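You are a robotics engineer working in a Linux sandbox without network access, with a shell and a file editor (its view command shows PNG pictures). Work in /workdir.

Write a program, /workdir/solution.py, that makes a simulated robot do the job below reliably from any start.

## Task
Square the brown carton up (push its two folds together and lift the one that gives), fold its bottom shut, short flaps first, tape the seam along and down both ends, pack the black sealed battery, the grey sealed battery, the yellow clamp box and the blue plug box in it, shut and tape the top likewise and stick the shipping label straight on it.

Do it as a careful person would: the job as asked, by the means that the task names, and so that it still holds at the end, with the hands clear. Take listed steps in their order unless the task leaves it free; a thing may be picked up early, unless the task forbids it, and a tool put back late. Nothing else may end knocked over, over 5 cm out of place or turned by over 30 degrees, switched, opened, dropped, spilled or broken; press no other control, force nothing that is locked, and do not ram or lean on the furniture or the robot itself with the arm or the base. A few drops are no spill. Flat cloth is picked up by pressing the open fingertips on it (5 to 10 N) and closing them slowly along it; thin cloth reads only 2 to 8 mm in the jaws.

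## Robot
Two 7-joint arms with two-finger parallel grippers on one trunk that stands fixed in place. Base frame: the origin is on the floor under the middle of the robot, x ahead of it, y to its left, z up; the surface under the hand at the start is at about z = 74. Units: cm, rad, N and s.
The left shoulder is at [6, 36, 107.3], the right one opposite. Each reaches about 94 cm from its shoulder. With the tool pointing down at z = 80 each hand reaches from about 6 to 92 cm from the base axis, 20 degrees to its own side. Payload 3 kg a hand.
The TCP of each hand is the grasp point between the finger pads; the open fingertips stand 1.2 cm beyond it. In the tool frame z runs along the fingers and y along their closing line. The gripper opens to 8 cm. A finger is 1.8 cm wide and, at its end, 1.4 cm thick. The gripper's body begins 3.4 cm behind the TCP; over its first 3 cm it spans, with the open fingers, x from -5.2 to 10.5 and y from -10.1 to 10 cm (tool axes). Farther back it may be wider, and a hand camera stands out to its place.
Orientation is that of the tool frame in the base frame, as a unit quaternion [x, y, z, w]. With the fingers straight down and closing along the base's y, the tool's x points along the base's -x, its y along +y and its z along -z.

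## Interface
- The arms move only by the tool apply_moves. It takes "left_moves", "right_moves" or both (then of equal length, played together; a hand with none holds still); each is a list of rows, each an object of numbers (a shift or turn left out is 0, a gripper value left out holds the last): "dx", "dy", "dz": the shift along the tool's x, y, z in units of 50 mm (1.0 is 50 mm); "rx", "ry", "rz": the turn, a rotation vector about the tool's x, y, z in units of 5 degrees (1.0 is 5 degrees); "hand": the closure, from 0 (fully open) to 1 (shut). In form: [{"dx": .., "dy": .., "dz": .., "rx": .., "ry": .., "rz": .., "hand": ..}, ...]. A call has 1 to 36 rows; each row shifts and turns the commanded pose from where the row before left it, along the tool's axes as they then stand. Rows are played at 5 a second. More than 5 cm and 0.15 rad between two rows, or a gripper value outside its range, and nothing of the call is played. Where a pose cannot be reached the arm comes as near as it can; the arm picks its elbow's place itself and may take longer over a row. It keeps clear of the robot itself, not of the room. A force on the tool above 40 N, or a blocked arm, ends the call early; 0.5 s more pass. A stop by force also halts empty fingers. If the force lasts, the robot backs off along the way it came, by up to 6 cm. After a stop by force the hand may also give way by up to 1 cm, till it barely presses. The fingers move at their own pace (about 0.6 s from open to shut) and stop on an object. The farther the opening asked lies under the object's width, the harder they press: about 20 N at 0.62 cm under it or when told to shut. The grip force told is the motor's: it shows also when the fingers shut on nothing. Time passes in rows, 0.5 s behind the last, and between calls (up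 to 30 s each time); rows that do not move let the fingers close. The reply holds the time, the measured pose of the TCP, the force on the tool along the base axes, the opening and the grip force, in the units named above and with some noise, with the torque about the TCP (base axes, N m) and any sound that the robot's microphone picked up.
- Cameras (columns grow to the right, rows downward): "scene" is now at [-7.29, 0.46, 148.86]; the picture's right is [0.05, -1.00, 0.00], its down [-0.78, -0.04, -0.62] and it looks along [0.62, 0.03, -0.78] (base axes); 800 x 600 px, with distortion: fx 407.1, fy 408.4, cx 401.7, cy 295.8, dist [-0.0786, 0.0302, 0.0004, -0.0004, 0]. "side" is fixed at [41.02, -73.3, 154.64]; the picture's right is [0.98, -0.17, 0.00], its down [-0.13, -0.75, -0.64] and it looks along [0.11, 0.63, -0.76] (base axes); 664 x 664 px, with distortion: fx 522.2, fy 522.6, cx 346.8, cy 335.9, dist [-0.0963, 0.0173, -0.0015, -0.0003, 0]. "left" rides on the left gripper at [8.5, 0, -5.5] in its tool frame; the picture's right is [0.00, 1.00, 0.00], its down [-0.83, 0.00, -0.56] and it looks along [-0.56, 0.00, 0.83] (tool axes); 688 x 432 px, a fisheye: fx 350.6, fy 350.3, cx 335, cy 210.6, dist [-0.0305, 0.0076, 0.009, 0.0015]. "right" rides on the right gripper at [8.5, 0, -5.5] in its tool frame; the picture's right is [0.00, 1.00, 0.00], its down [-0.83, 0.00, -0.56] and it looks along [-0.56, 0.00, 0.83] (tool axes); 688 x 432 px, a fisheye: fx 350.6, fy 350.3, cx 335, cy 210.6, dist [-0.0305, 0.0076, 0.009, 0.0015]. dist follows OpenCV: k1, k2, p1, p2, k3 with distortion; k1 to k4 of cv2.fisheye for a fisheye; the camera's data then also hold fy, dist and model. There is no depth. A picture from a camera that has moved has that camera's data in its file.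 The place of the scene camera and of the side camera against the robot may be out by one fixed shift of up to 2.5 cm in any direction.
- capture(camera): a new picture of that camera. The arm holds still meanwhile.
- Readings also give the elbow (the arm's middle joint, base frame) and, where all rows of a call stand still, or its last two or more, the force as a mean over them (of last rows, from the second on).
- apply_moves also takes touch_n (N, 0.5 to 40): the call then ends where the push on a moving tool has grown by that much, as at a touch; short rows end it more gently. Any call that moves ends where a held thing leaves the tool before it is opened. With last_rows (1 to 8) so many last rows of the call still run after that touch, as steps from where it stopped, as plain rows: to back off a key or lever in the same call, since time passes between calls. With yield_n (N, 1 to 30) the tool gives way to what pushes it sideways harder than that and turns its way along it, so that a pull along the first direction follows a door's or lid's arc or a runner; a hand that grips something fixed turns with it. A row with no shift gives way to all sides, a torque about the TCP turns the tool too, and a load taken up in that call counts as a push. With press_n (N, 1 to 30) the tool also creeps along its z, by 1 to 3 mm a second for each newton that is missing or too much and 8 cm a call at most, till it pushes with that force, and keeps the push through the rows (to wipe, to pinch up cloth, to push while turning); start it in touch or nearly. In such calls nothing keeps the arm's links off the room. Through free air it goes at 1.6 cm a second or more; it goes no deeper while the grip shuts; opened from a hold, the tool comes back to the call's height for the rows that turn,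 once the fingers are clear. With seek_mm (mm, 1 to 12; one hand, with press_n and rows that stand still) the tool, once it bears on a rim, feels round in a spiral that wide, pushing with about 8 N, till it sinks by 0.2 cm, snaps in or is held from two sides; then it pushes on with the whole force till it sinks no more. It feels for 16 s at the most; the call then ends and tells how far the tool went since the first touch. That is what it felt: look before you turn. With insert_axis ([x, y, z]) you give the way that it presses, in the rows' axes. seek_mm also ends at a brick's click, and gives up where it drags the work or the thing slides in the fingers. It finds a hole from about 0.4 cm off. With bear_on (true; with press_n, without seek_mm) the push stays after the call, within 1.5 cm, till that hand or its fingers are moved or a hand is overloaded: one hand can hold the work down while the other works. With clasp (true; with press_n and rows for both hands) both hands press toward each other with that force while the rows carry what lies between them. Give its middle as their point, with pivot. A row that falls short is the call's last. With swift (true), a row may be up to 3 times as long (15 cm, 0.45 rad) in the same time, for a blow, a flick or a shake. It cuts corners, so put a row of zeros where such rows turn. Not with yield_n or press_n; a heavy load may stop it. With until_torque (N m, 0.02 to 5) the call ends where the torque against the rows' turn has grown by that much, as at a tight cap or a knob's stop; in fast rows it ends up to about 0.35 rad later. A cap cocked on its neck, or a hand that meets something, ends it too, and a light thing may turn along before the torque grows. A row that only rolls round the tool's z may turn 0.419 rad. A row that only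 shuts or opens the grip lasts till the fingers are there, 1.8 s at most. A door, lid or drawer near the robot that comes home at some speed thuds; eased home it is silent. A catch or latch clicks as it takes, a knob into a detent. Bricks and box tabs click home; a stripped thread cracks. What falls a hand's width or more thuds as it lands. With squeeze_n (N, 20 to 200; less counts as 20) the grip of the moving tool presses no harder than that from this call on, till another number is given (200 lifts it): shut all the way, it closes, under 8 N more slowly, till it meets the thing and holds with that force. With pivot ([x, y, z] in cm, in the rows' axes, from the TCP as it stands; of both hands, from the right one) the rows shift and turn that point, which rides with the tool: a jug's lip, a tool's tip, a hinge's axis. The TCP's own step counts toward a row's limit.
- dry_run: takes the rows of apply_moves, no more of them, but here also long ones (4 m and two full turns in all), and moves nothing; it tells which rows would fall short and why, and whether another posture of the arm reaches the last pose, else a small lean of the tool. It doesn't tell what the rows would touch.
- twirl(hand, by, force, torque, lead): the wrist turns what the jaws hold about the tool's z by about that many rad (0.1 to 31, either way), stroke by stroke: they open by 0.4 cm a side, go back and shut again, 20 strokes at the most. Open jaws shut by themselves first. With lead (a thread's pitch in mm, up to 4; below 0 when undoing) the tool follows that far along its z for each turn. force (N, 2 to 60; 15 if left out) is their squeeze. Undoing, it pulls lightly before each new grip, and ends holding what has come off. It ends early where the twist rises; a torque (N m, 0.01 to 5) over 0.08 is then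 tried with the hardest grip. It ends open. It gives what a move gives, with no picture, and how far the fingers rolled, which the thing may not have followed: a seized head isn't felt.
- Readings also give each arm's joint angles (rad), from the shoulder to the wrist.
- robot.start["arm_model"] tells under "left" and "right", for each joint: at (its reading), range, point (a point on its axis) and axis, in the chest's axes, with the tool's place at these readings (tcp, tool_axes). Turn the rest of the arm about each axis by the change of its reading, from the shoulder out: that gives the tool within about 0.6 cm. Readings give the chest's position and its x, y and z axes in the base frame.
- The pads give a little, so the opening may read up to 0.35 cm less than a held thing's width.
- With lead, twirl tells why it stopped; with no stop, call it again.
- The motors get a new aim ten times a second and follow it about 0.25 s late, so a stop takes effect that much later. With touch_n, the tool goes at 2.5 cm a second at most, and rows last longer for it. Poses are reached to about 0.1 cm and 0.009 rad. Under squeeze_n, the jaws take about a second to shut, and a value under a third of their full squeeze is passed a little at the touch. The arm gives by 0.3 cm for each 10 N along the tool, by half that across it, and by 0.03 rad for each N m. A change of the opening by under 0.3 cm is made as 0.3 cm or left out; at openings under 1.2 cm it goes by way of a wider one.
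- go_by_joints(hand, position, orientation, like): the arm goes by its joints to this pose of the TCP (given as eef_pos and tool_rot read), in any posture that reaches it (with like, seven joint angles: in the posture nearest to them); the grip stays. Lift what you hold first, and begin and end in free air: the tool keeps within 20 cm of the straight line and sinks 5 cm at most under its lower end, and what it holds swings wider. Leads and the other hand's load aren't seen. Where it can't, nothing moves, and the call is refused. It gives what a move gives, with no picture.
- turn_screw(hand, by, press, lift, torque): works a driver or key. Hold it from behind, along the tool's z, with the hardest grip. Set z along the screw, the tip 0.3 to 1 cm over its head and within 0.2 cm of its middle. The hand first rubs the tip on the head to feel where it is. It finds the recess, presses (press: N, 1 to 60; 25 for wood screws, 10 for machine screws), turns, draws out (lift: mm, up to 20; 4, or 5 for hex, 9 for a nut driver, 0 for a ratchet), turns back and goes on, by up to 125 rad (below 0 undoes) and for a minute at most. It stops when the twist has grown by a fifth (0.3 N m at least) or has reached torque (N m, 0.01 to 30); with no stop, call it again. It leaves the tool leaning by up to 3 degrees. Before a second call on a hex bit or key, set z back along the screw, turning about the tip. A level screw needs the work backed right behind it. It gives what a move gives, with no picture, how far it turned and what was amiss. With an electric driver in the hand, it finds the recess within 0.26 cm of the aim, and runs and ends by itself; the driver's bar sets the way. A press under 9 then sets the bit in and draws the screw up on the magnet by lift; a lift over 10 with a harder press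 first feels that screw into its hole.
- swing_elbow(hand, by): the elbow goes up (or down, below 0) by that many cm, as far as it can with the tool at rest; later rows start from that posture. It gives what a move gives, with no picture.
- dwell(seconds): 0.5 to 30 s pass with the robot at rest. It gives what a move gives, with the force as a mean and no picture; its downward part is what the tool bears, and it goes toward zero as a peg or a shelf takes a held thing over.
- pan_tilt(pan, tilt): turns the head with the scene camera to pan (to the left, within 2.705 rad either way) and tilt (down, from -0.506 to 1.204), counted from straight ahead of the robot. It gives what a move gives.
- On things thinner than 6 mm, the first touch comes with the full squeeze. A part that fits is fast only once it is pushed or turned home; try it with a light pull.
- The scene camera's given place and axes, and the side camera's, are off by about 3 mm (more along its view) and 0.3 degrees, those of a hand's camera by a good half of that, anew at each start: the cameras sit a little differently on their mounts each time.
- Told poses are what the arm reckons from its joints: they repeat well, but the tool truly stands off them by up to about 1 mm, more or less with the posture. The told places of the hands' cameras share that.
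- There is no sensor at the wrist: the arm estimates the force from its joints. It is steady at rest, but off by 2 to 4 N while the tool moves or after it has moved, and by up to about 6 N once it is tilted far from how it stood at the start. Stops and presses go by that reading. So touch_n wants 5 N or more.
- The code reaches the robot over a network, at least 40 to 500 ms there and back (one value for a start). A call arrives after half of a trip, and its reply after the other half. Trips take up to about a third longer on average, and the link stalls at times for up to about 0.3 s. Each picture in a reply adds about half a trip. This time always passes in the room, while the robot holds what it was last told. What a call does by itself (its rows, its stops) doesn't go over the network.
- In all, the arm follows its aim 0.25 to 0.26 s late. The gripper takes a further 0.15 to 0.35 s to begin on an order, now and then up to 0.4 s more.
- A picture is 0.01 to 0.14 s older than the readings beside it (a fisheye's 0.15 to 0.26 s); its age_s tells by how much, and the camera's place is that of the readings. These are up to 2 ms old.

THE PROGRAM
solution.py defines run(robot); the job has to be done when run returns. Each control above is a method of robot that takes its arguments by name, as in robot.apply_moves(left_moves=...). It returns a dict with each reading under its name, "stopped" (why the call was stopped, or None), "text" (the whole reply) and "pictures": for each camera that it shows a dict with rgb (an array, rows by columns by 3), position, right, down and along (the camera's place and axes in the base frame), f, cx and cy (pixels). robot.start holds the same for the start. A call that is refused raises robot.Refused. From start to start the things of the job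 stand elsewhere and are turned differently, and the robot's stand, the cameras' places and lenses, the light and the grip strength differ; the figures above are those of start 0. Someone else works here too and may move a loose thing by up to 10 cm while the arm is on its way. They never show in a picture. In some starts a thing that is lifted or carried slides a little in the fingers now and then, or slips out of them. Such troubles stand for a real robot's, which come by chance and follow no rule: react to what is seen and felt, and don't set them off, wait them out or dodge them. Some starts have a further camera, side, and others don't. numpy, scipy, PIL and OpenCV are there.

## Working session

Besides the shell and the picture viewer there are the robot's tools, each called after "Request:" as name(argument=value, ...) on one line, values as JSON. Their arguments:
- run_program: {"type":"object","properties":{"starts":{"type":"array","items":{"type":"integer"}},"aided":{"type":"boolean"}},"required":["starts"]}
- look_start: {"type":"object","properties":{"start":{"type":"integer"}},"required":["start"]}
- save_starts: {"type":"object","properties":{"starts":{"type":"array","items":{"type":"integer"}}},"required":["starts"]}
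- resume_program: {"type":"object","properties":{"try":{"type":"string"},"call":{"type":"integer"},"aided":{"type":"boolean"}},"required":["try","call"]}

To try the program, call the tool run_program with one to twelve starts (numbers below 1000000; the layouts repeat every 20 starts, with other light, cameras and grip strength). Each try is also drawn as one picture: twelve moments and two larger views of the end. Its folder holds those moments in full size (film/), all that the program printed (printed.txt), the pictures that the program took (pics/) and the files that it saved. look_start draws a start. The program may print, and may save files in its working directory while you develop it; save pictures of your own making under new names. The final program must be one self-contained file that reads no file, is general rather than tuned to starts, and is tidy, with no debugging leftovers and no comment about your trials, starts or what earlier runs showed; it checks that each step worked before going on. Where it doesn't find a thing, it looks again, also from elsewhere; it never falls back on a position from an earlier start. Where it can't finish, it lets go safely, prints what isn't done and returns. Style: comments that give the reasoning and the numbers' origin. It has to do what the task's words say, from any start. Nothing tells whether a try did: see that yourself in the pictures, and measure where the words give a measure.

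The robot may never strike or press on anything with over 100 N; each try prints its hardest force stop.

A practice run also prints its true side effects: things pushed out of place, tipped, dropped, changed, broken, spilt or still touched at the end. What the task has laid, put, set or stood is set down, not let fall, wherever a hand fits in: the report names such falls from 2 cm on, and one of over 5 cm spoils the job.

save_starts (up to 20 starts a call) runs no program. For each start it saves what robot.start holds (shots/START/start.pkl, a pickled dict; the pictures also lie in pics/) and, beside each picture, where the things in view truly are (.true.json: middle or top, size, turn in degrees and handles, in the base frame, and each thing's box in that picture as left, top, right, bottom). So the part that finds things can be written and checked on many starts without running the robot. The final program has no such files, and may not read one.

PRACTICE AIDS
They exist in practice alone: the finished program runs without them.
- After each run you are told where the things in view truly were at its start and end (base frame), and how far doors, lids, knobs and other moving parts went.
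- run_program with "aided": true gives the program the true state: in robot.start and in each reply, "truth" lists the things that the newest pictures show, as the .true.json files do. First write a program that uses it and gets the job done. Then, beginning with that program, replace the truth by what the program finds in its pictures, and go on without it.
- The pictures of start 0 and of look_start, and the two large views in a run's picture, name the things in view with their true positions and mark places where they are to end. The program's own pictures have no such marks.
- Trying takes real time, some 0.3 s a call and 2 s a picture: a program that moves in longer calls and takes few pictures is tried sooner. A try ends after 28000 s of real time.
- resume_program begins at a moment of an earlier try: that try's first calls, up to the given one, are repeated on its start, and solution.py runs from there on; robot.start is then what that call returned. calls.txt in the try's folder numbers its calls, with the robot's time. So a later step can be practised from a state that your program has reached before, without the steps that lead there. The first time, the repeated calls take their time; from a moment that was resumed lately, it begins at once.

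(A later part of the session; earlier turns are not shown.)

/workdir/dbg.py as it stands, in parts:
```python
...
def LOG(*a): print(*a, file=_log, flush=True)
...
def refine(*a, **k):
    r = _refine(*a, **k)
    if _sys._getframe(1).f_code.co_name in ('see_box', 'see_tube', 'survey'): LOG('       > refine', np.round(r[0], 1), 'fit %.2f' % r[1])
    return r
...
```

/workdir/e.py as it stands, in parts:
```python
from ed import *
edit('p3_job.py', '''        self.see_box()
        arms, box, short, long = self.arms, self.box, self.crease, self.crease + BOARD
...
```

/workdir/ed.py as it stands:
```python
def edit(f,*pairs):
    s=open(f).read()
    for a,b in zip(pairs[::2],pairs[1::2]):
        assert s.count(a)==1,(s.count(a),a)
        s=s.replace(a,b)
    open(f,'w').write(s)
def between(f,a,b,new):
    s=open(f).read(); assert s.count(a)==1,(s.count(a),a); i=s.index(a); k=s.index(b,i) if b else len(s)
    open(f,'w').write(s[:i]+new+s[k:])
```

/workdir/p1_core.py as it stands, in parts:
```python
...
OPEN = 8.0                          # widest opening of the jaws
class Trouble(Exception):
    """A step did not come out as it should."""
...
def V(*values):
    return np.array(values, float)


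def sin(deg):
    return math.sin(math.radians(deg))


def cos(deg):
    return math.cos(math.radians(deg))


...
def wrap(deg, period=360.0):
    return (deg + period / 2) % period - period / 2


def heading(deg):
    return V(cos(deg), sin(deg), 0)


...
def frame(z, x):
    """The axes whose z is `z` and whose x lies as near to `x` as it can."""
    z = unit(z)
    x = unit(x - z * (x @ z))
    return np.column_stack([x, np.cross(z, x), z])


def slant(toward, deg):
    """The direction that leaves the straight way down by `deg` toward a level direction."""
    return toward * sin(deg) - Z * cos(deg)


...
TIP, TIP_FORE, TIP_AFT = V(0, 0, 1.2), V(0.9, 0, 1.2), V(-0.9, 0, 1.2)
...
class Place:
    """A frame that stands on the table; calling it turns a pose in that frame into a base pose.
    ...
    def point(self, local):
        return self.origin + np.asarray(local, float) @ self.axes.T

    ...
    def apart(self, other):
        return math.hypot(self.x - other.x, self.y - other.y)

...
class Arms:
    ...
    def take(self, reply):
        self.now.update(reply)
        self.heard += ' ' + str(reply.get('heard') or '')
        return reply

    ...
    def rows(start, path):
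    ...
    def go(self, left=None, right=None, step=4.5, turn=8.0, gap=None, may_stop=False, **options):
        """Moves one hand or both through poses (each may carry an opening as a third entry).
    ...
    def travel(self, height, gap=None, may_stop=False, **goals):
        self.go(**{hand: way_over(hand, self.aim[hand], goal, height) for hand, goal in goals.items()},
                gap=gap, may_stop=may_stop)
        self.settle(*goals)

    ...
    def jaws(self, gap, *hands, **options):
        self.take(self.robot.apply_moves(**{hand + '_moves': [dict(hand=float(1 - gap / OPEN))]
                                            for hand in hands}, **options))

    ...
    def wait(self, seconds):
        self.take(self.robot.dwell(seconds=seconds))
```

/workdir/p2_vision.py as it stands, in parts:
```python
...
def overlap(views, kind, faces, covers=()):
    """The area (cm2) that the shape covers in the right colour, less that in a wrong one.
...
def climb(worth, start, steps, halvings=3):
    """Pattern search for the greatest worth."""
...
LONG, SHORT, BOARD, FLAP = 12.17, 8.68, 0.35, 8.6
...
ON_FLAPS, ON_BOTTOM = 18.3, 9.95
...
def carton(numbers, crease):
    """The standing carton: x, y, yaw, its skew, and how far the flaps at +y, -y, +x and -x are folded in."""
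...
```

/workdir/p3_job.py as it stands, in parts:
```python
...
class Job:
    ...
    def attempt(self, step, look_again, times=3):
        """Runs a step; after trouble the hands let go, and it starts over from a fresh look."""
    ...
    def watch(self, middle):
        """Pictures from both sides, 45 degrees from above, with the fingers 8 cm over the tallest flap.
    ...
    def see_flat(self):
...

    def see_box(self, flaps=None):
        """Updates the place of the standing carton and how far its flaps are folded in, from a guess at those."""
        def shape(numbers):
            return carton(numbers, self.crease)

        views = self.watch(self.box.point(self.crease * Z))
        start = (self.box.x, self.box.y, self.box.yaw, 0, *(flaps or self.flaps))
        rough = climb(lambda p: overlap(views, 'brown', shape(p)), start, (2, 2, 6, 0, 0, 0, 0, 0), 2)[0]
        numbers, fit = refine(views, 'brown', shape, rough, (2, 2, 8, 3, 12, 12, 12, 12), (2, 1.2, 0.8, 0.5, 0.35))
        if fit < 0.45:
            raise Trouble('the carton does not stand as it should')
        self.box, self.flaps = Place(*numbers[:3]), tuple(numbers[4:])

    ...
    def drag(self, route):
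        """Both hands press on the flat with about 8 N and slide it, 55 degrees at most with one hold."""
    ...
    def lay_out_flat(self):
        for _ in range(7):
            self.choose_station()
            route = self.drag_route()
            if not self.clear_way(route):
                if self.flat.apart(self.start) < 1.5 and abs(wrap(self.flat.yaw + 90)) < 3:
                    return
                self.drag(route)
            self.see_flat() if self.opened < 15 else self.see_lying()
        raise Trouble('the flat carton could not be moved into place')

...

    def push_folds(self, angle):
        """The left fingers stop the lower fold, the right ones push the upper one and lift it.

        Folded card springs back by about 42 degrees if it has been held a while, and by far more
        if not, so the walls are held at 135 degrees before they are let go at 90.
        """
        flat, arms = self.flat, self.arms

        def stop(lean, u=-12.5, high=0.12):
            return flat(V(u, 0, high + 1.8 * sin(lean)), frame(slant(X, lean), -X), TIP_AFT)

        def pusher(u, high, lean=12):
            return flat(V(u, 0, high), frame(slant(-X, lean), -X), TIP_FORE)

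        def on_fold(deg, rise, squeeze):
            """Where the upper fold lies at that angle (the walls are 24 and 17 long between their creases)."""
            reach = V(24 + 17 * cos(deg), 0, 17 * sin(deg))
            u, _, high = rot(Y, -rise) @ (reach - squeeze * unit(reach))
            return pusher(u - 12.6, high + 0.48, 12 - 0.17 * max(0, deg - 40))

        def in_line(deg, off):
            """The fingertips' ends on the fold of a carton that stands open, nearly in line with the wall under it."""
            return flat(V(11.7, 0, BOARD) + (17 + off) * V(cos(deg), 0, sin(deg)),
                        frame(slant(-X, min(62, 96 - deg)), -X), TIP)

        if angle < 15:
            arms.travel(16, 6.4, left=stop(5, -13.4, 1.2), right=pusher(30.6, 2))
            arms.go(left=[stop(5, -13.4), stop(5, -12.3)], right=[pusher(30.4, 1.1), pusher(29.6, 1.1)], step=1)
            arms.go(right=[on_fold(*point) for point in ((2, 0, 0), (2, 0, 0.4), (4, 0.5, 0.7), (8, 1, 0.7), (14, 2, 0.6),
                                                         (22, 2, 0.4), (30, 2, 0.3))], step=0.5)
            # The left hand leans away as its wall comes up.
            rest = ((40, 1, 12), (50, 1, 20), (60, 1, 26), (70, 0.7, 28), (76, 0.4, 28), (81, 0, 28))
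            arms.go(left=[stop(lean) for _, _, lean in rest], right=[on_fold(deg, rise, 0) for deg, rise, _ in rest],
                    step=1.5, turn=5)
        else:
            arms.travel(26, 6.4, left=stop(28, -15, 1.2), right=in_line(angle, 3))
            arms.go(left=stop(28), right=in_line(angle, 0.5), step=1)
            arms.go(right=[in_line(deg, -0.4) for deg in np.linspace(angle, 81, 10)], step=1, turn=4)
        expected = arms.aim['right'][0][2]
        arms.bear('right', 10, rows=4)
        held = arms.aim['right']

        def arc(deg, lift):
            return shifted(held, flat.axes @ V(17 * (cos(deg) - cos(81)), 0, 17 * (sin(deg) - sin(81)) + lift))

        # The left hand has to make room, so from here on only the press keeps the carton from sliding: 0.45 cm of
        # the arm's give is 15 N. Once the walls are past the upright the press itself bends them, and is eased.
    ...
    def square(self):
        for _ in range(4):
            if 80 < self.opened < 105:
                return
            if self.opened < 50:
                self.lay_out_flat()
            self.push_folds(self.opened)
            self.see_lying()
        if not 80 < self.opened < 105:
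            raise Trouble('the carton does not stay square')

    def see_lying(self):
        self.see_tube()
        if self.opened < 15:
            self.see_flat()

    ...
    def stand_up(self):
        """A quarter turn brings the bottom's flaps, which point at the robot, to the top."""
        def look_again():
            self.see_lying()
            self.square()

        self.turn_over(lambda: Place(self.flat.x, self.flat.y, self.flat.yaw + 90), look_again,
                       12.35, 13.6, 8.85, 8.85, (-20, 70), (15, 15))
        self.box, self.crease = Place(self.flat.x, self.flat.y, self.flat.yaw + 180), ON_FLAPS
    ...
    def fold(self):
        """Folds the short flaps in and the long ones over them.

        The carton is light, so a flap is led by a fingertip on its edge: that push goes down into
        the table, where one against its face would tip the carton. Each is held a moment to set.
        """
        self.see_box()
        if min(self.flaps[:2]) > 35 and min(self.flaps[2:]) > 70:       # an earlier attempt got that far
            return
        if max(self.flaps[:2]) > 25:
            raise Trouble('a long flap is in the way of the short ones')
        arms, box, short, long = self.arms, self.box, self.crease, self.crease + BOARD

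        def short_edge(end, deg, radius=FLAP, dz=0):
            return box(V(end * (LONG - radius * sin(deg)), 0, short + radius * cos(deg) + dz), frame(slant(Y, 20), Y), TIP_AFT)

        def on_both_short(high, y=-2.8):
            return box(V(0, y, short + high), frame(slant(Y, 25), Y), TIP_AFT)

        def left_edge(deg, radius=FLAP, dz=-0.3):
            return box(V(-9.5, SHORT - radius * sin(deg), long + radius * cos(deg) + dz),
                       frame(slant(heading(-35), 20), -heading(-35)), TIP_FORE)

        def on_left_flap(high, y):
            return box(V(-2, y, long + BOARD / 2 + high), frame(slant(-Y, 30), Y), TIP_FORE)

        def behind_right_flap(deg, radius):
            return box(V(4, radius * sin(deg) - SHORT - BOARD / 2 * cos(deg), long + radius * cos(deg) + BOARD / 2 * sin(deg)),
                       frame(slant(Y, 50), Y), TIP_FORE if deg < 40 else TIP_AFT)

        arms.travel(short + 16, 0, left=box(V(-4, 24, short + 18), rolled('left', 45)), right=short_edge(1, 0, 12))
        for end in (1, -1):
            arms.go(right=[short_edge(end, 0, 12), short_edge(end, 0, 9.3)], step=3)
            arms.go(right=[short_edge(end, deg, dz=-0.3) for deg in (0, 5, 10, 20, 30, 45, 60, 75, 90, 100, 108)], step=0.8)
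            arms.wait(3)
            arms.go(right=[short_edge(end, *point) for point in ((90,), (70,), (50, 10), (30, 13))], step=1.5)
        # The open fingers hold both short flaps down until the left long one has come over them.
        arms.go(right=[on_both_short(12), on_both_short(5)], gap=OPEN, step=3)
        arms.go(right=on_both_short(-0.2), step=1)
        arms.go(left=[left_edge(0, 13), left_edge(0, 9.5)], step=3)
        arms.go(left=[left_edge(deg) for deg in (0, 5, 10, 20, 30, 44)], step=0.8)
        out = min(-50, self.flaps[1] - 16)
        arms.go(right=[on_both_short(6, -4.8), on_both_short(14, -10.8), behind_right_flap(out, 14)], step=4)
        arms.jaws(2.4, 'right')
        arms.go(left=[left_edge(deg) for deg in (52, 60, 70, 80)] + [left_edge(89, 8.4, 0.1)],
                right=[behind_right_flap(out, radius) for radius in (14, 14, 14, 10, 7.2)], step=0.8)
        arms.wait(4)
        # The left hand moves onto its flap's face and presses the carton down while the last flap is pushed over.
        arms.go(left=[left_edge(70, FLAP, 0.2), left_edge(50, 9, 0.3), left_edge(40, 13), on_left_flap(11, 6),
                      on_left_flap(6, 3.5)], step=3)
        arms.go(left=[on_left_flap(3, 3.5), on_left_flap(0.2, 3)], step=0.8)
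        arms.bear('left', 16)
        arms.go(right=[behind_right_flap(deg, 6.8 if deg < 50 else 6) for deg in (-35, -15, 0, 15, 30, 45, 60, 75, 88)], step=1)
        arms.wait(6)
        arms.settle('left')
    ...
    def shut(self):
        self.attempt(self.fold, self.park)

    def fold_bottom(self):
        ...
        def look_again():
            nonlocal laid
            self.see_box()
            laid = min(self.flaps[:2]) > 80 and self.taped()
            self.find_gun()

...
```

```bash
cd /workdir && cat > x6.py <<'EOF'
def experiment(j,arms):
    j.flat=Place(50.5,13,-90); j.see_lying()
    j.push_folds(j.opened); j.see_lying()
EOF
./mk x=x6.py 123_start147 1; sed -n 128,200p runs/123_start151/log.txt | cut -c1-250
```

```text
try 123_start147 call 4
=== STEP 3 folding the bottom
 234.9 spread_fla:624 L[43.0,23.6,104.7] F[-1,1,2] g4.5 R[60.3,9.7,104.7] F[2,2,-1] g4.5  J[0.3,-0.5,0.0,2.6,0.0,1.0,-1.3][0.5,0.6,0.3,1.4,-0.1,1.2,-0.8]  
 237.2 spread_fla:625 L[43.0,23.8,99.6] F[-1,2,0] g4.5 R[60.3,9.7,99.4] F[1,2,0] g4.5   
 239.0 spread_fla:626 L[43.0,23.8,99.6] F[-1,2,0] g0.3 R[60.4,9.7,99.4] F[1,2,0] g0.3 B[51.7,17.9,92.1]/-90 w=89  
 243.8 spread_fla:631 L[58.0,15.8,99.6] F[-2,2,4] g0.3 R[43.9,-1.8,99.5] F[2,3,0] g0.3 B[52.3,7.0,92.1]/-180 w=88  
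 248.0 bend_flap:642 R[44.0,-7.9,95.7] F[1,3,3] g0.3 B[52.3,6.9,92.1]/-180 kb=-63 w=89  
 254.8 spread_fla:635 L[58.0,15.8,99.6] F[-1,0,2] g0.3 R[44.0,-7.9,95.7] F[2,3,2] g0.3 B[52.3,6.9,92.1]/-180 kb=-64 w=88  
 257.2 bend_flap:642 R[44.0,-5.6,98.3] F[2,-0,-2] g0.3 B[52.2,7.0,92.1]/-180 kb=-34 w=89  
 258.8 spread_fla:638 L[57.9,15.8,99.6] F[-1,1,0] g3.2 R[44.0,-5.6,98.3] F[2,-0,-2] g0.3   
 260.0 spread_fla:639 L[57.9,15.8,106.7] F[0,2,-2] g3.2 B[52.2,6.9,92.1]/-180 kb=-34 w=89  
 261.6 bend_flap:642 R[44.0,-5.6,98.3] F[2,-1,-2] g0.3   
 263.0 release_fl:647 L[57.9,15.8,106.7] F[-0,2,-2] g3.2 R[44.0,-5.6,98.3] F[2,-1,-3] g3.2   
 264.3 release_fl:648 R[44.0,-9.6,104.1] F[3,2,-2] g3.2   
 268.3 watch:140 L[45.1,24.7,114.4] F[-2,2,-2] g8.0 R[45.1,-10.7,114.3] F[1,1,-2] g8.0  J[0.2,-0.7,0.0,2.6,0.2,0.9,-1.4][0.5,-0.5,0.0,2.5,0.0,0.8,-1.1]  
 268.3 watch:142 PIC ['left']
 268.3 watch:142 PIC ['right']
       > refine [ 52.2   6.9   0.2   0.6  -4.8 -31.8   0.7  -1.6] fit 0.73
       > see_box ((52.2, 6.9, 0.2 deg), array([ -5., -32.,   1.,  -2.]), 'B[52.2,6.9,92.1]/-180 kb=-34 w=89')
 276.2 fold:681 L[48.1,30.9,110.3] F[-2,2,-1] g0.0 R[64.3,7.5,105.8] F[2,0,-0] g0.0  J[-0.0,-0.4,0.1,2.4,0.1,1.1,-0.7][0.5,0.5,0.1,1.5,0.3,1.0,2.0]  
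 277.4 fold:683 R[64.4,7.3,103.0] F[2,1,-1] g0.0   
 283.0 fold:684 R[56.3,7.2,90.8] F[2,1,3] g0.0 B[52.2,6.8,92.1]/-180 kb=-34 lb=115 w=89  
 286.8 fold:685 L[48.1,30.9,110.3] F[-2,2,0] g0.0 R[56.3,7.2,90.8] F[2,1,3] g0.0   
 289.8 fold:686 R[57.9,7.3,104.9] F[2,0,-3] g0.0 B[52.6,6.8,92.1]/-180 kb=-34 lb=66 w=89  
 294.2 fold:683 R[40.1,7.2,102.9] F[1,1,-0] g0.0   
 299.8 fold:684 R[48.2,7.2,90.8] F[2,2,2] g0.0 B[52.5,7.0,92.1]/-180 kb=-34 lb=83 rb=115  
 303.7 fold:685 L[48.1,30.9,110.3] F[-2,2,-0] g0.0 R[48.2,7.2,90.8] F[2,2,2] g0.0   
 306.7 fold:686 R[46.5,7.2,104.9] F[1,2,-3] g0.0 B[52.1,6.9,92.1]/-180 kb=-34 lb=66 rb=66 w=89  
 308.7 fold:688 R[52.4,4.3,98.7] F[2,1,-1] g8.0   
 310.7 fold:689 R[52.3,4.3,93.5] F[3,2,2] g8.0 B[51.8,7.0,92.1]/180 kb=-34 lb=94 rb=94 w=88  
 313.1 fold:690 L[43.0,15.3,103.3] F[0,1,1] g0.0 B[51.8,6.9,92.1]/180 kb=-34 lb=95 rb=94 w=88  
 316.3 fold:691 L[43.1,10.4,101.2] F[-2,1,7] g0.0 B[51.8,7.0,92.1]/180 fb=35 kb=-34 lb=94 rb=94 w=88 J[0.4,-0.3,0.2,2.7,0.2,0.4,-0.1]   left hand ourow 10 (row 10: the arm would meet the other arm; short by 0.7 cm and 0.0 rad)
TROUBLE Trouble('a pose is out of reach') ['attempt:113', 'fold:691', 'go:1314', 'go:-590']
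 318.6 let_go:105 L[43.0,10.3,101.6] F[-2,-0,4] g2.5 R[52.3,4.3,93.5] F[4,2,1] g8.0 B[52.3,7.1,92.1]/178 fb=29 kb=-34 lb=94 rb=94 w=87  
 320.0 let_go:106 L[42.0,11.2,104.5] F[0,2,-2] g2.5 B[52.3,7.1,92.1]/178 fb=15 kb=-34 lb=94 rb=94 w=87 J[0.4,-0.5,0.2,2.7,0.2,0.5,-0.1]   left hand ourow 3 (row 3: the arm would meet the other arm; short by 2.0 cm and 0.0 rad)
 321.5 park:130 L[42.0,11.2,104.5] F[0,2,-2] g8.0  J[0.4,-0.5,0.2,2.7,0.2,0.5,-0.1]   left hand ourow 1 (row 1: the arm would meet the other arm; short by 2.8 cm and 0.0 rad)
 323.7 park:132 L[41.9,42.0,110.0] F[-2,-0,-1] g8.0 R[52.3,4.3,93.5] F[2,0,1] g8.0  J[-0.0,-0.6,-0.1,2.6,-0.1,1.2,-0.9][1.9,1.0,-1.4,2.1,1.5,1.2,1.3]  
 324.7 let_go:105 L[42.0,42.0,110.0] F[-2,-0,-1] g8.0 R[52.3,4.3,93.5] F[2,0,1] g8.0   
 326.3 let_go:106 R[52.3,1.8,98.8] F[1,2,-2] g8.0 B[52.2,6.6,92.1]/179 fb=14 kb=-34 kt=2 lb=88 rb=72 w=87  
 331.5 park:130 R[42.1,-42.0,109.8] F[1,2,-0] g8.0 B[52.2,6.6,92.1]/179 fb=14 kb=-34 lb=88 rb=72 J[2.2,0.7,-2.5,2.5,0.4,1.3,-1.3]  
 337.3 park:132 L[42.0,42.0,110.0] F[-0,1,1] g8.0 R[41.9,-42.0,110.0] F[1,3,-2] g8.0  J[-0.0,-0.6,-0.1,2.6,-0.1,1.2,-0.9][-0.1,-0.6,-0.1,2.6,-0.1,1.2,-0.9]  
 338.9 park:130 L[42.0,42.0,110.0] F[0,1,2] g8.0 R[42.0,-42.1,109.9] F[2,2,-2] g8.0  J[-0.0,-0.6,-0.1,2.6,-0.1,1.2,-0.9][-0.1,-0.6,-0.1,2.6,-0.1,1.2,-0.9]  
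 341.7 watch:140 L[45.4,24.4,114.3] F[-2,2,-1] g8.0 R[45.4,-10.7,114.3] F[0,0,-1] g8.0 B[52.2,6.6,92.1]/179 fb=14 kb=-34 kt=2 lb=88 rb=72 w=87 J[0.3,-0.7,-0.1,2.6,0.1,0.9,-1.4][0.4,-0.5,0.2,2.5,0.1,0.8,-1.1]  
 341.7 watch:142 PIC ['left']
 341.7 watch:142 PIC ['right']
       > refine [ 52.    6.4  -1.3   1.4  12.3 -31.1  -5.    5. ] fit 0.48
       > see_box ((52.0, 6.4, -1.3 deg), array([ 12., -31.,  -5.,   5.]), 'B[52.2,6.6,92.1]/179 fb=14 kb=-34 kt=2 lb=88 rb=72 w=87')
 349.4 fold:681 L[48.5,30.5,110.3] F[-1,2,-0] g0.0 R[64.2,6.5,105.8] F[1,1,-2] g0.0 B[52.2,6.6,92.1]/179 fb=14 kb=-34 lb=88 rb=72 w=87 J[0.1,-0.4,0.0,2.4,0.0,1.1,-0.7][0.4,0.5,0.2,1.6,0.2,1.0,2.1]  
 350.6 fold:683 R[64.1,6.6,103.0] F[-1,3,-1] g0.0   
 356.3 fold:684 R[55.8,7.0,92.5] F[-10,1,32] g0.0 B[52.3,6.9,92.1]/179 fb=15 ft=3 kb=-34 lb=100 rb=72 w=87  
 360.1 fold:685 L[48.5,30.5,110.4] F[-1,1,-1] g0.0 R[55.9,7.0,92.4] F[-9,2,30] g0.0 B[52.3,6.9,92.1]/179 fb=16 ft=3 kb=-34 lb=101 rb=73 w=87  
 363.1 fold:686 R[57.6,6.7,104.8] F[1,0,-3] g0.0 B[52.3,6.6,92.1]/179 fb=14 kb=-34 lb=88 rb=72 w=87  
 366.2 fold:683 R[39.8,7.0,103.0] F[3,1,-0] g0.0   
 371.8 fold:684 R[48.3,6.8,91.4] F[4,-1,14] g0.0 B[52.3,8.4,92.0]/178 fb=31 kb=-34 lb=85 rb=110 w=89  
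 375.6 fold:685 L[48.5,30.5,110.3] F[-2,2,-3] g0.0 R[48.3,6.8,91.3] F[5,-0,14] g0.0 B[52.3,8.4,92.0]/178 fb=32 kb=-34 lb=85 rb=110 w=89  
 378.6 fold:686 R[46.3,6.9,104.8] F[2,1,-2] g0.0 B[51.8,7.4,92.1]/175 fb=14 kb=-34 lb=72 rb=88 w=92  
 380.6 fold:688 R[51.9,3.8,98.6] F[2,-0,-1] g8.0   
 382.6 fold:689 R[52.0,3.9,93.5] F[2,0,2] g8.0 B[52.1,7.3,92.1]/175 fb=14 kb=-34 lb=94 rb=94 w=90  
 385.0 fold:690 L[43.0,14.9,103.3] F[-1,1,-1] g0.0 B[52.1,7.2,92.1]/175 fb=14 kb=-34 lb=94 rb=94 w=90  
 388.0 fold:691 L[42.9,9.2,100.2] F[-1,2,-1] g0.0 B[52.1,7.2,92.1]/175 fb=13 kb=-34 lb=94 rb=94 w=90  
 390.8 fold:693 R[55.6,-14.8,101.4] F[1,-0,-1] g8.0 B[52.2,6.8,92.1]/175 fb=12 kb=-34 lb=78 rb=80 w=90  
 392.6 fold:694 L[42.9,9.2,100.2] F[0,2,-4] g0.0 R[55.5,-14.8,101.4] F[1,-1,-2] g2.4   
 395.6 fold:695 L[43.2,7.2,97.7] F[2,1,-2] g0.6 R[55.7,-12.6,99.5] F[3,-0,-3] g2.4 B[52.2,6.6,92.1]/175 fb=13 kb=-34 lb=78 rb=80  !! row 11 (left hand): the force on the tool passed its limit at 46 N (the readings are from after the stop)
TROUBLE Trouble('stopped in row 11 (left hand): the force on the tool passed its limit at 46 N (the readings are from after the  ['attempt:113', 'fold:695', 'go:1314', 'go:-590']
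 397.0 let_go:105 L[43.1,7.1,97.7] F[-1,-0,-0] g3.1 R[55.6,-12.6,99.6] F[3,0,-3] g2.4 B[52.2,6.7,92.1]/175 fb=13 kb=-34 lb=78 rb=80  
 398.6 let_go:106 L[41.2,7.9,103.4] F[0,2,-1] g3.1 B[52.2,6.7,92.1]/175 fb=12 kb=-34 lb=78 rb=80 w=90  
 401.6 park:130 L[41.9,42.1,109.6] F[-2,3,1] g8.0  J[0.1,-0.6,-0.2,2.6,-0.1,1.2,-0.8]  
 403.0 let_go:105 L[41.9,42.1,109.6] F[-2,3,1] g8.0 R[55.6,-12.6,99.6] F[2,-0,-3] g4.9   
 404.3 let_go:106 R[55.5,-17.2,103.5] F[2,0,-4] g4.9   
 409.8 park:130 R[41.9,-42.0,110.1] F[1,1,0] g8.0 B[52.2,6.7,92.1]/175 fb=12 kb=-34 lb=78 rb=80 J[2.2,0.8,-2.5,2.5,0.4,1.3,-1.3]  
 415.4 park:132 L[41.9,42.0,109.5] F[-1,3,-1] g8.0 R[42.0,-42.0,110.0] F[0,3,-0] g8.0  J[0.1,-0.6,-0.2,2.6,-0.1,1.2,-0.8][-0.0,-0.6,-0.1,2.6,-0.1,1.2,-0.9]  
 417.1 park:130 L[42.1,42.0,110.0] F[-1,2,-1] g8.0 R[42.1,-42.0,110.0] F[1,3,0] g8.0  J[0.1,-0.6,-0.2,2.6,-0.1,1.2,-0.8][-0.0,-0.6,-0.1,2.6,-0.1,1.2,-0.9]  
 419.9 watch:140 L[45.1,24.0,114.6] F[-1,2,-0] g8.0 R[45.0,-11.2,114.4] F[1,-1,-3] g8.0 B[52.2,6.7,92.1]/175 fb=12 kb=-34 lb=78 rb=80 w=90 J[0.5,-0.7,-0.2,2.6,0.0,0.9,-1.3][0.4,-0.5,0.1,2.5,0.1,0.8,-1.1]  
 419.9 watch:142 PIC ['left']
```

Request:
resume_program(try="123_start147", call=84, aided=true)

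```text
start 147: the program crashed; ended at 214 s after 6 calls; force stops 0; side effects: pk carton left is still touched; picture: runs/126_start147/film.png
truly, at the start (base frame, cm): brown carton middle [36.7, 10.8, 74.2], turned -91.0 degrees; black sealed battery middle [37.2, 28.5, 76.9], turned 174.0 degrees; brown carton inside top [32.2, 10.8, 82.8], turned -91.0 degrees; grey sealed battery middle [62.3, 24.0, 76.9], turned 141.0 degrees; yellow clamp box middle [60.2, -8.7, 76.0], turned 127.0 degrees; blue plug box middle [49.2, 41.7, 76.2], turned -10.0 degrees; shipping label middle [61.0, -37.5, 81.5], turned -94.0 degrees; brown carton back wall middle [36.5, -6.2, 75.2], turned to 178.0 degrees (shut 90.0, open 0.0); brown carton back top flap middle [45.8, -6.3, 75.2], turned to 0.0 degrees (shut 90.0, open 0.0); brown carton back bottom flap middle [27.1, -6.1, 75.2], turned to 0.0 degrees (shut 90.0, open 0.0); brown carton front top flap middle [46.1, 10.6, 74.2], turned to 0.0 degrees (shut 90.0, open 0.0); brown carton left wall middle [36.8, 14.3, 74.9], turned to 2.0 degrees (shut 90.0, open 0.0); brown carton left top flap middle [45.7, 14.2, 74.9], turned to 0.0 degrees (shut 90.0, open 0.0); brown carton front bottom flap middle [27.3, 10.9, 74.2], turned to 0.0 degrees (shut 90.0, open 0.0); brown carton left bottom flap middle [27.8, 14.4, 74.9], turned to 0.0 degrees (shut 90.0, open 0.0)
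truly, at the end (base frame, cm): brown carton middle [50.9, 22.4, 74.2], turned -91.0 degrees; black sealed battery middle [70.0, 43.0, 76.9], turned 90.0 degrees; brown carton inside top [46.4, 22.5, 82.8], turned -91.0 degrees; grey sealed battery middle [75.2, 27.0, 76.9], turned 180.0 degrees; yellow clamp box middle [61.0, 49.0, 76.0], turned 180.0 degrees; blue plug box middle [70.0, 32.9, 76.2], turned -90.0 degrees; shipping label middle [61.0, -37.5, 81.5], turned -94.0 degrees; brown carton left wall middle [51.0, 26.9, 78.3], turned to 26.3 degrees (shut 90.0, open 0.0); brown carton back wall middle [50.8, 7.2, 82.1], turned to 153.7 degrees (shut 90.0, open 0.0); brown carton left bottom flap middle [42.0, 27.0, 78.3], turned to 0.1 degrees (shut 90.0, open 0.0); brown carton left top flap middle [59.9, 26.8, 78.3], turned to 0.2 degrees (shut 90.0, open 0.0); brown carton back bottom flap middle [41.4, 7.3, 82.1], turned to 0.0 degrees (shut 90.0, open 0.0); brown carton back top flap middle [60.1, 7.1, 82.1], turned to 0.1 degrees (shut 90.0, open 0.0); brown carton right bottom flap middle [41.7, 2.8, 78.0], turned to 0.0 degrees (shut 90.0, open 0.0); brown carton front bottom flap middle [41.5, 22.5, 74.2], turned to 0.1 degrees (shut 90.0, open 0.0); brown carton front top flap middle [60.3, 22.3, 74.2], turned to 0.1 degrees (shut 90.0, open 0.0)
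truly, parts that move: brown carton back wall turns from 90 (shut) to 0 (open) degrees: 178 at the start, 153.3 to 178 on the way, 153.7 at the end; brown carton back top flap turns from 90 (shut) to 0 (open) degrees: 0 at the start, 0 to 0.1 on the way, 0.1 at the end; brown carton back bottom flap turns from 90 (shut) to 0 (open) degrees: 0 at the start, 0 to 0 on the way, 0 at the end; brown carton front top flap turns from 90 (shut) to 0 (open) degrees: 0 at the start, 0 to 0.1 on the way, 0.1 at the end; brown carton left wall turns from 90 (shut) to 0 (open) degrees: 2 at the start, 2 to 26.7 on the way, 26.3 at the end; brown carton left top flap turns from 90 (shut) to 0 (open) degrees: 0 at the start, 0 to 0.2 on the way, 0.2 at the end; brown carton front bottom flap turns from 90 (shut) to 0 (open) degrees: 0 at the start, 0 to 0.1 on the way, 0.1 at the end; brown carton left bottom flap turns from 90 (shut) to 0 (open) degrees: 0 at the start, 0 to 0.1 on the way, 0.1 at the end
Traceback (most recent call last):
  File "solution.py", line 2249, in run
    j=Job(robot); _job[0]=j; vars(j).update(_load(RESUME["state"])); experiment(j,j.arms)
                                                                     ~~~~~~~~~~^^^^^^^^^^
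  File "solution.py", line 2246, in experiment
    j.push_folds(j.opened); j.see_lying()
    ~~~~~~~~~~~~^^^^^^^^^^
  File "solution.py", line 1367, in push_folds
    arms.go(right=[in_line(deg, -0.4) for deg in np.linspace(angle, 81, 10)], step=1, turn=4)
    ~~~~~~~^^^^^^^^^^^^^^^^^^^^^^^^^^^^^^^^^^^^^^^^^^^^^^^^^^^^^^^^^^^^^^^^^^^^^^^^^^^^^^^^^^
  File "solution.py", line 2161, in go
    try: return _go(self, left, right, **k)
                ~~~^^^^^^^^^^^^^^^^^^^^^^^^
  File "solution.py", line 251, in go
    raise Trouble(stopped or 'a pose is out of reach')
<run_path>.Trouble: a pose is out of reach
```

```bash
cd /workdir && cut -c1-330 runs/126_start147/log.txt
```

```text
 198.1 watch:140 L[43.6,31.3,112.7] F[0,1,-0] g8.0 R[43.6,-5.5,112.7] F[2,0,-1] g8.0 B[46.3,21.6,82.8]/-90 C[50.8,21.6,74.2]/-90/t0 w=26 J[-0.7,-0.9,0.7,2.6,0.6,1.2,-2.0][2.0,-0.8,-1.0,2.2,-0.9,1.3,-0.3]  
 198.1 watch:142 PIC ['left']
 198.1 watch:142 PIC ['right']
       > refine [ 50.7  21.4 -90.3  27. ] fit 0.74
       > see_tube ((50.7, 21.4, -90.3 deg), 27, '[50.8, 21.6, 74.2] -90.0 t0', 'B[46.3,21.6,82.8]/-90 C[50.8,21.6,74.2]/-90/t0 w=26')
 208.0 push_folds:524 L[50.7,37.9,76.7] F[-1,0,0] g6.4 R[50.5,-9.2,84.1] F[1,-1,-1] g6.4  J[-0.8,0.5,0.6,2.5,0.4,0.4,-2.2][2.1,-1.2,-2.0,2.5,0.0,0.1,1.4]  
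 209.5 push_folds:525 L[50.8,35.3,75.7] F[0,1,1] g6.4 R[50.6,-6.9,82.8] F[1,-1,-0] g6.4   
 213.4 push_folds:526 R[50.7,3.0,90.9] F[2,-3,-1] g6.4 B[46.4,22.5,82.8]/-91 C[50.9,22.4,74.2]/-91/t0 w=26 J[2.9,-0.5,-2.2,2.3,0.1,0.3,2.1]   right hand orow 15 (row 15: joint 1, 7 at its end (1 is at the shoulder); short by 0.3 cm and 0.017 rad)
```

```bash
cd /workdir && cat > e1.py <<'EOF'
from ed import *
s=open('p3_job.py').read()
a=s.index("        def in_line(deg, off):")
b=s.index("        expected = arms.aim['right'][0][2]")
new='''        arms.travel(16, 6.4, left=stop(5, -13.4, 1.2), right=pusher(30.6, 2))
        arms.go(left=[stop(5, -13.4), stop(5, -12.3)], right=[pusher(30.4, 1.1), pusher(29.6, 1.1)], step=1)
        arms.go(right=[on_fold(*point) for point in ((2, 0, 0), (2, 0, 0.4), (4, 0.5, 0.7), (8, 1, 0.7), (14, 2, 0.6),
                                                     (22, 2, 0.4), (30, 2, 0.3))], step=0.5)
        # The left hand leans away as its wall comes up.
        rest = ((40, 1, 12), (50, 1, 20), (60, 1, 26), (70, 0.7, 28), (76, 0.4, 28), (81, 0, 28))
        arms.go(left=[stop(lean) for _, _, lean in rest], right=[on_fold(deg, rise, 0) for deg, rise, _ in rest],
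                step=1.5, turn=5)
'''
open('p3_job.py','w').write(s[:a]+new+s[b:])
edit('p3_job.py','''            if self.opened < 50:
                self.lay_out_flat()
            self.push_folds(self.opened)
''','''            self.lay_out_flat()
            self.push_folds()
''','def push_folds(self, angle):','def push_folds(self):',
'''                if self.flat.apart(self.start) < 1.5 and abs(wrap(self.flat.yaw + 90)) < 3:
                    return
                self.drag(route)
            self.see_flat() if self.opened < 15 else self.see_lying()
''','''                if self.opened < 15 and self.flat.apart(self.start) < 1.5 and abs(wrap(self.flat.yaw + 90)) < 3:
                    return
                self.drag(route)                            # which also flattens a carton that is half open
            if self.opened < 15:
                self.see_flat()
            else:
                self.see_lying()
''')
EOF
PYTHONPATH=. python3 e1.py; awk '$2>=305 && $2<=320' runs/123_start151/calls.txt | cut -c1-90; cat > x6.py <<'EOF'
def experiment(j,arms):
    box=Place(52.2,6.9,0.2); long=j.crease+BOARD
    def left_edge(deg, radius=FLAP, dz=-0.3, x=-9.5, head=-35, lean=20):
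        return box(V(x, SHORT - radius * sin(deg), long + radius * cos(deg) + dz),
                       frame(slant(heading(head), lean), -heading(head)), TIP_FORE)
    def test(tag):
        LOG(tag, np.round(arms.now['right_joint angles'],2), arms.now['right_elbow'], arms.now['left_elbow'])
        for kw in ({}, dict(x=-10.5), dict(head=-55), dict(head=-55,lean=28), dict(head=-20)):
            way=[left_edge(0,13,**kw)]+[left_edge(d,**kw) for d in range(0,81,4)]
            r=j.robot.dry_run(left_moves=arms.rows(arms.aim['left'],[(*p,None) for p in way]))
            LOG(kw, [str(v)[:170] for k,v in r.items() if 'fall short' in k])
    test('as is')
    for by in (8,8,-24):
        try:
            arms.take(j.robot.swing_elbow(hand='right',by=by)); test('swing %d'%by)
        except Exception as e: LOG(e)
EOF
./mk x=x6.py 123_start151 3
```

```text
126 306.7 s apply_moves
127 308.7 s apply_moves
128 310.7 s apply_moves
129 313.1 s apply_moves
130 316.3 s apply_moves
131 318.6 s apply_moves
132 320.0 s apply_moves
try 123_start151 call 100
```

Request:
resume_program(try="123_start151", call=128, aided=true)

```text
start 151: the program ran to its end; ended at 323 s after 23 calls; force stops 0; side effects: pk carton left bottom is still touched; pk carton right bottom is still touched; picture: runs/127_start151/film.png
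truly, at the start (base frame, cm): brown carton middle [43.7, 6.8, 74.2], turned -93.0 degrees; black sealed battery middle [67.1, 30.3, 76.9], turned 137.0 degrees; brown carton inside top [39.2, 7.0, 82.8], turned -93.0 degrees; grey sealed battery middle [50.6, 23.6, 76.9], turned -164.0 degrees; yellow clamp box middle [66.5, 14.9, 76.0], turned -17.0 degrees; blue plug box middle [42.3, 37.5, 76.2], turned 81.0 degrees; shipping label middle [62.0, -25.7, 81.5], turned -76.0 degrees; brown carton back top flap middle [52.3, -10.6, 75.2], turned to 0.0 degrees (shut 90.0, open 0.0); brown carton back wall middle [42.9, -10.2, 75.2], turned to 178.0 degrees (shut 90.0, open 0.0); brown carton front top flap middle [53.1, 6.4, 74.2], turned to 0.0 degrees (shut 90.0, open 0.0); brown carton back bottom flap middle [33.6, -9.8, 75.2], turned to 0.0 degrees (shut 90.0, open 0.0); brown carton left top flap middle [52.8, 9.9, 74.9], turned to 0.0 degrees (shut 90.0, open 0.0); brown carton left wall middle [43.9, 10.3, 74.9], turned to 2.0 degrees (shut 90.0, open 0.0); brown carton front bottom flap middle [34.3, 7.2, 74.2], turned to 0.0 degrees (shut 90.0, open 0.0); brown carton left bottom flap middle [34.9, 10.7, 74.9], turned to 0.0 degrees (shut 90.0, open 0.0); label feeder middle [64.5, -25.1, 77.7], turned -76.0 degrees
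truly, at the end (base frame, cm): brown carton middle [51.9, 15.3, 87.6], turned 179.0 degrees; black sealed battery middle [73.1, 31.2, 76.9], turned 90.0 degrees; brown carton inside top [51.8, 6.7, 92.1], turned 179.0 degrees; grey sealed battery middle [69.0, 51.3, 76.9], turned 90.0 degrees; yellow clamp box middle [57.8, 53.9, 76.0], turned 0.0 degrees; blue plug box middle [71.1, 41.2, 76.2], turned 90.0 degrees; shipping label middle [62.0, -25.7, 81.5], turned -76.0 degrees; brown carton left bottom flap middle [59.5, 6.7, 92.0], turned to 94.3 degrees (shut 90.0, open 0.0); brown carton back wall middle [51.3, -2.0, 87.6], turned to 91.4 degrees (shut 90.0, open 0.0); brown carton right bottom flap middle [43.7, 6.7, 92.0], turned to 93.8 degrees (shut 90.0, open 0.0); brown carton back bottom flap middle [51.3, -4.4, 96.3], turned to -34.2 degrees (shut 90.0, open 0.0); brown carton front bottom flap middle [51.9, 15.4, 97.0], turned to -0.2 degrees (shut 90.0, open 0.0); brown carton left wall middle [63.8, 6.5, 87.6], turned to 88.6 degrees (shut 90.0, open 0.0); brown carton right wall middle [39.4, 6.8, 87.6], turned to 88.6 degrees (shut 90.0, open 0.0); brown carton back top flap middle [51.3, -1.9, 78.3], turned to 0.9 degrees (shut 90.0, open 0.0); brown carton front top flap middle [51.9, 15.3, 78.3], turned to 1.2 degrees (shut 90.0, open 0.0)
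truly, parts that move: brown carton back top flap turns from 90 (shut) to 0 (open) degrees: 0 at the start, 0 to 1.4 on the way, 0.9 at the end; brown carton back wall turns from 90 (shut) to 0 (open) degrees: 178 at the start, 45.5 to 178 on the way, 91.4 at the end; brown carton front top flap turns from 90 (shut) to 0 (open) degrees: 0 at the start, 0 to 1.2 on the way, 1.2 at the end; brown carton back bottom flap turns from 90 (shut) to 0 (open) degrees: 0 at the start, -63.5 to 0.2 on the way, -34.2 at the end; brown carton left top flap turns from 90 (shut) to 0 (open) degrees: 0 at the start, 0 to 0 on the way, 0 at the end; brown carton left wall turns from 90 (shut) to 0 (open) degrees: 2 at the start, 2 to 134.5 on the way, 88.6 at the end; brown carton front bottom flap turns from 90 (shut) to 0 (open) degrees: 0 at the start, -0.5 to 0.2 on the way, -0.2 at the end; brown carton left bottom flap turns from 90 (shut) to 0 (open) degrees: 0 at the start, 0 to 114.8 on the way, 94.3 at the end
```

```bash
cd /workdir && cut -c1-260 runs/127_start151/log.txt
```

```text
as is [ 1.85  0.96 -1.4   2.06  1.53  1.23  1.34] [6.5, -8.21, 124.41] [1.1, 34.9, 139.6]
{} ['row 12, 13, 14, 15, 16, 17, 18, 19, 20, 21, 22 (row 12: the arm would meet the other arm; short by 0.4 cm and 0.0 rad; no clear posture reaches the last pose from here; i']
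{'x': -10.5} ['row 13, 14, 15, 16, 17, 18, 19, 20, 21, 22 (row 13: the arm would meet the other arm; short by 0.4 cm and 0.0 rad; no clear posture reaches the last pose from here; it do']
{'head': -55} ['row 15, 16, 17, 18, 19, 20, 21, 22 (row 15: the arm would meet the other arm; short by 0.5 cm and 0.0 rad; no clear posture reaches the last pose from here; it does with ']
{'head': -55, 'lean': 28} []
{'head': -20} ['row 1, 10, 11, 12, 13, 14, 15, 16, 17, 18, 19, 20, 21, 22 (row 1: the arm would meet the other arm; short by 1.4 cm and 0.052 rad; no clear posture reaches the last pose ']
 313.9 experiment:1409 L[48.1,30.9,110.3] F[-3,1,-1] g0.0 R[52.3,4.3,93.5] F[4,2,-0] g8.0 B[51.8,6.9,92.1]/180 kb=-34 lb=94 w=88  
swing 8 [ 1.64  0.54 -1.04  2.08  1.19  0.86  1.42] [11.8, -15.69, 132.19] [1.1, 34.9, 139.6]
{} ['row 14, 15, 16, 17, 18, 19, 20, 21, 22 (row 14: the arm would meet the other arm; short by 0.5 cm and 0.0 rad; no clear posture reaches the last pose from here; it does w']
{'x': -10.5} []
{'head': -55} ['row 16, 17, 18, 19, 20, 21, 22 (row 16: the arm would meet the other arm; short by 0.5 cm and 0.0 rad; no clear posture reaches the last pose from here; it does with the ']
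{'head': -55, 'lean': 28} []
{'head': -20} ['row 12, 13, 14, 15, 16, 17, 18, 19, 20, 21, 22 (row 12: the arm would meet the other arm; short by 0.5 cm and 0.0 rad; no clear posture reaches the last pose from here; i']
 317.1 experiment:1409 L[48.1,30.9,110.3] F[-3,0,-1] g0.0 R[52.3,4.3,93.5] F[2,1,-0] g8.0  J[-0.0,-0.4,0.1,2.4,0.1,1.1,-0.7][1.2,0.3,-0.5,2.1,0.9,0.6,1.6]   right hand orow 1
swing 8 [ 1.15  0.33 -0.49  2.11  0.89  0.64  1.56] [16.51, -21.9, 134.78] [1.1, 34.9, 139.6]
{} ['row 16, 17, 18, 19, 20, 21, 22 (row 16: the arm would meet the other arm; short by 0.5 cm and 0.0 rad; no clear posture reaches the last pose from here; it does with the ']
{'x': -10.5} []
{'head': -55} []
{'head': -55, 'lean': 28} []
{'head': -20} ['row 13, 14, 15, 16, 17, 18, 19, 20, 21, 22 (row 13: the arm would meet the other arm; short by 0.5 cm and 0.0 rad; no clear posture reaches the last pose from here; it do']
 321.5 experiment:1409 L[48.1,30.9,110.3] F[-2,1,-0] g0.0 R[52.2,4.2,93.4] F[1,1,-0] g8.0 B[51.8,6.6,92.1]/179 kb=-34 lb=95 w=88  
swing -24 [ 1.88  1.47 -1.65  2.07  1.87  1.67  1.39] [4.4, -3.62, 111.2] [1.1, 34.9, 139.6]
{} ['row 1, 2, 3, 4, 5, 6, 7, 8, 9, 10, 11, 12, 13, 14, 15, 16, 17, 18, 19, 20, 21, 22 (row 1: the arm would meet the other arm; short by 2.0 cm and 0.052 rad; no clear postur']
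{'x': -10.5} ['row 1, 2, 3, 4, 5, 6, 7, 8, 9, 10, 11, 12, 13, 14, 15, 16, 17, 18, 19, 20, 21, 22 (row 1: the arm would meet the other arm; short by 2.0 cm and 0.052 rad; no clear postur']
{'head': -55} ['row 12, 13, 14, 15, 16, 17, 18, 19, 20, 21, 22 (row 12: the arm would meet the other arm; short by 0.5 cm and 0.0 rad; no clear posture reaches the last pose from here; i']
{'head': -55, 'lean': 28} []
{'head': -20} ['row 1, 2, 3, 4, 5, 6, 7, 8, 9, 10, 11, 12, 13, 14, 15, 16, 17, 18, 19, 20, 21, 22 (row 1: the arm would meet the other arm; short by 3.1 cm and 0.105 rad; no clear postur']
```

```bash
cd /workdir && cat > e1.py <<'EOF'
from ed import *
edit('p3_job.py','''    def see_box(self, flaps=None):
        """Updates the place of the standing carton and how far its flaps are folded in, from a guess at those."""
        def shape(numbers):
            return carton(numbers, self.crease)

        views = self.watch(self.box.point(self.crease * Z))
        start = (self.box.x, self.box.y, self.box.yaw, 0, *(flaps or self.flaps))
        rough = climb(lambda p: overlap(views, 'brown', shape(p)), start, (2, 2, 6, 0, 0, 0, 0, 0), 2)[0]
        numbers, fit = refine(views, 'brown', shape, rough, (2, 2, 8, 3, 12, 12, 12, 12), (2, 1.2, 0.8, 0.5, 0.35))
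        if fit < 0.45:
''','''    def see_box(self, *guesses):
        """Updates the place of the standing carton and how far its flaps are folded in, from guesses at those."""
        def shape(numbers):
            return carton(numbers, self.crease)

        def fitted(flaps):
            start = (self.box.x, self.box.y, self.box.yaw, 0, *flaps)
            rough = climb(lambda p: overlap(views, 'brown', shape(p)), start, (2, 2, 6, 0, 0, 0, 0, 0), 2)[0]
            return refine(views, 'brown', shape, rough, (2, 2, 8, 3, 12, 12, 12, 12), (2, 1.2, 0.8, 0.5, 0.35))

        views = self.watch(self.box.point(self.crease * Z))
        numbers, fit = max(map(fitted, guesses or [self.flaps]), key=lambda found: found[1])
        if fit < 0.45:
''',
'''        self.see_box()
        if min(self.flaps[:2]) > 35 and min(self.flaps[2:]) > 70:       # an earlier attempt got that far
            return
        if max(self.flaps[:2]) > 25:
            raise Trouble('a long flap is in the way of the short ones')
        arms, box, short, long = self.arms, self.box, self.crease, self.crease + BOARD
''','''        self.see_box()
        if min(self.flaps[:2]) > 35 and min(self.flaps[2:]) > 70:       # an earlier attempt got that far
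            return
        arms, box, short, long = self.arms, self.box, self.crease, self.crease + BOARD
        # An earlier attempt may have left flaps part way in; under 8 degrees is only the error of the fit.
        left, _, far, near = (deg * (deg > 8) for deg in self.flaps)
        if max(self.flaps[:2]) > 25 and min(far, near) < 60:
            raise Trouble('a long flap is in the way of the short ones')

        def onward(start, *degs):
            return [start] + [deg for deg in degs if deg > start]
''',
'''            return box(V(-9.5, SHORT - radius * sin(deg), long + radius * cos(deg) + dz),
                       frame(slant(heading(-35), 20), -heading(-35)), TIP_FORE)
''','''            return box(V(-10, SHORT - radius * sin(deg), long + radius * cos(deg) + dz),
                       frame(slant(heading(-42), 25), -heading(-42)), TIP_FORE)
''',
'''        for end in (1, -1):
            arms.go(right=[short_edge(end, 0, 12), short_edge(end, 0, 9.3)], step=3)
            arms.go(right=[short_edge(end, deg, dz=-0.3) for deg in (0, 5, 10, 20, 30, 45, 60, 75, 90, 100, 108)], step=0.8)
            arms.wait(3)
            arms.go(right=[short_edge(end, *point) for point in ((90,), (70,), (50, 10), (30, 13))], step=1.5)
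''','''        for end, start in ((1, far), (-1, near)):
            if start < 60:
                arms.go(right=[short_edge(end, 0, 12), short_edge(end, start, 9.3)], step=3)
                arms.go(right=[short_edge(end, deg, dz=-0.3) for deg in onward(start, 5, 10, 20, 30, 45, 60, 75, 90, 100, 108)],
                        step=0.8)
                arms.wait(3)
                arms.go(right=[short_edge(end, *point) for point in ((90,), (70,), (50, 10), (30, 13))], step=1.5)
''',
'''        arms.go(right=[on_both_short(12), on_both_short(5)], gap=OPEN, step=3)
        arms.go(right=on_both_short(-0.2), step=1)
        arms.go(left=[left_edge(0, 13), left_edge(0, 9.5)], step=3)
        arms.go(left=[left_edge(deg) for deg in (0, 5, 10, 20, 30, 44)], step=0.8)
        out = min(-50, self.flaps[1] - 16)
        arms.go(right=[on_both_short(6, -4.8), on_both_short(14, -10.8), behind_right_flap(out, 14)], step=4)
        arms.jaws(2.4, 'right')
        arms.go(left=[left_edge(deg) for deg in (52, 60, 70, 80)] + [left_edge(89, 8.4, 0.1)],
                right=[behind_right_flap(out, radius) for radius in (14, 14, 14, 10, 7.2)], step=0.8)
''','''        if left < 30:
            arms.go(right=[on_both_short(12), on_both_short(5)], gap=OPEN, step=3)
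            arms.go(right=on_both_short(-0.2), step=1)
            arms.go(left=[left_edge(0, 13), left_edge(left, 9.5)], step=3)
            arms.go(left=[left_edge(deg) for deg in onward(left, 5, 10, 20, 30, 44)], step=0.8, may_stop=True)
            arms.go(right=on_both_short(6, -4.8), step=4)
        out = min(-50, self.flaps[1] - 16)
        arms.go(right=[on_both_short(14, -10.8), behind_right_flap(out, 14)], step=4)
        arms.jaws(2.4, 'right')
        if left >= 30:
            arms.go(left=[left_edge(0, 13), left_edge(left, 11), left_edge(left, 9.5)], step=3)
        way = [left_edge(deg) for deg in onward(left if left >= 30 else 44, 40, 52, 60, 70, 80)] + [left_edge(89, 8.4, 0.1)]
        arms.go(left=way, right=[behind_right_flap(out, radius) for radius in [14] * (len(way) - 2) + [10, 7.2]], step=0.8)
''',
'''        self.attempt(self.fold, self.park)
''','''        def look_again():
            right = min(0, self.flaps[1])
            self.see_box(self.flaps, (0, right, 66, 0), (10, right, 75, 75), (45, right, 89, 89), (50, 50, 89, 89))

        self.attempt(self.fold, look_again)
''')
EOF
PYTHONPATH=. python3 e1.py; sed -i "s/if _sys._getframe(1).f_code.co_name in ('see_box', 'see_tube', 'survey')/if _sys._getframe(1).f_code.co_name in ('fitted', 'see_tube', 'survey')/" dbg.py; cat > x6.py <<'EOF'
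def experiment(j,arms):
    j.box=Place(52.2,6.9,0.2); j.flaps=(-5,-32,1,-2); j.crease=ON_FLAPS
    go=arms.go; n=[0]
    def go2(*a,**k):
        w=k.get('left')
        if n[0]==0 and k.get('may_stop') and isinstance(w,list) and k.get('step')==0.8:
            way=list(w)
            r=j.robot.dry_run(left_moves=arms.rows(arms.aim['left'],[(*p,None) for p in way]))
            LOG('DRY',[str(v)[:170] for k,v in r.items() if 'fall short' in k])
            n[0]=1; go(*a,**k); raise Trouble('test 1')
        if n[0]==1 and isinstance(w,list) and len(w)==5 and k.get('step')==3:
            n[0]=2; raise Trouble('test 2')
        return go(*a,**k)
    arms.go=go2
    j.shut()
EOF
./mk x=x6.py 123_start151 3;  awk '$2>=260 && $2<=270' runs/123_start151/calls.txt | cut -c1-90
```

```text
try 123_start151 call 100
111 260.0 s apply_moves
112 261.6 s apply_moves
113 263.0 s apply_moves
114 264.3 s apply_moves
115 268.3 s apply_moves
116 268.6 s capture
117 269.1 s capture
```

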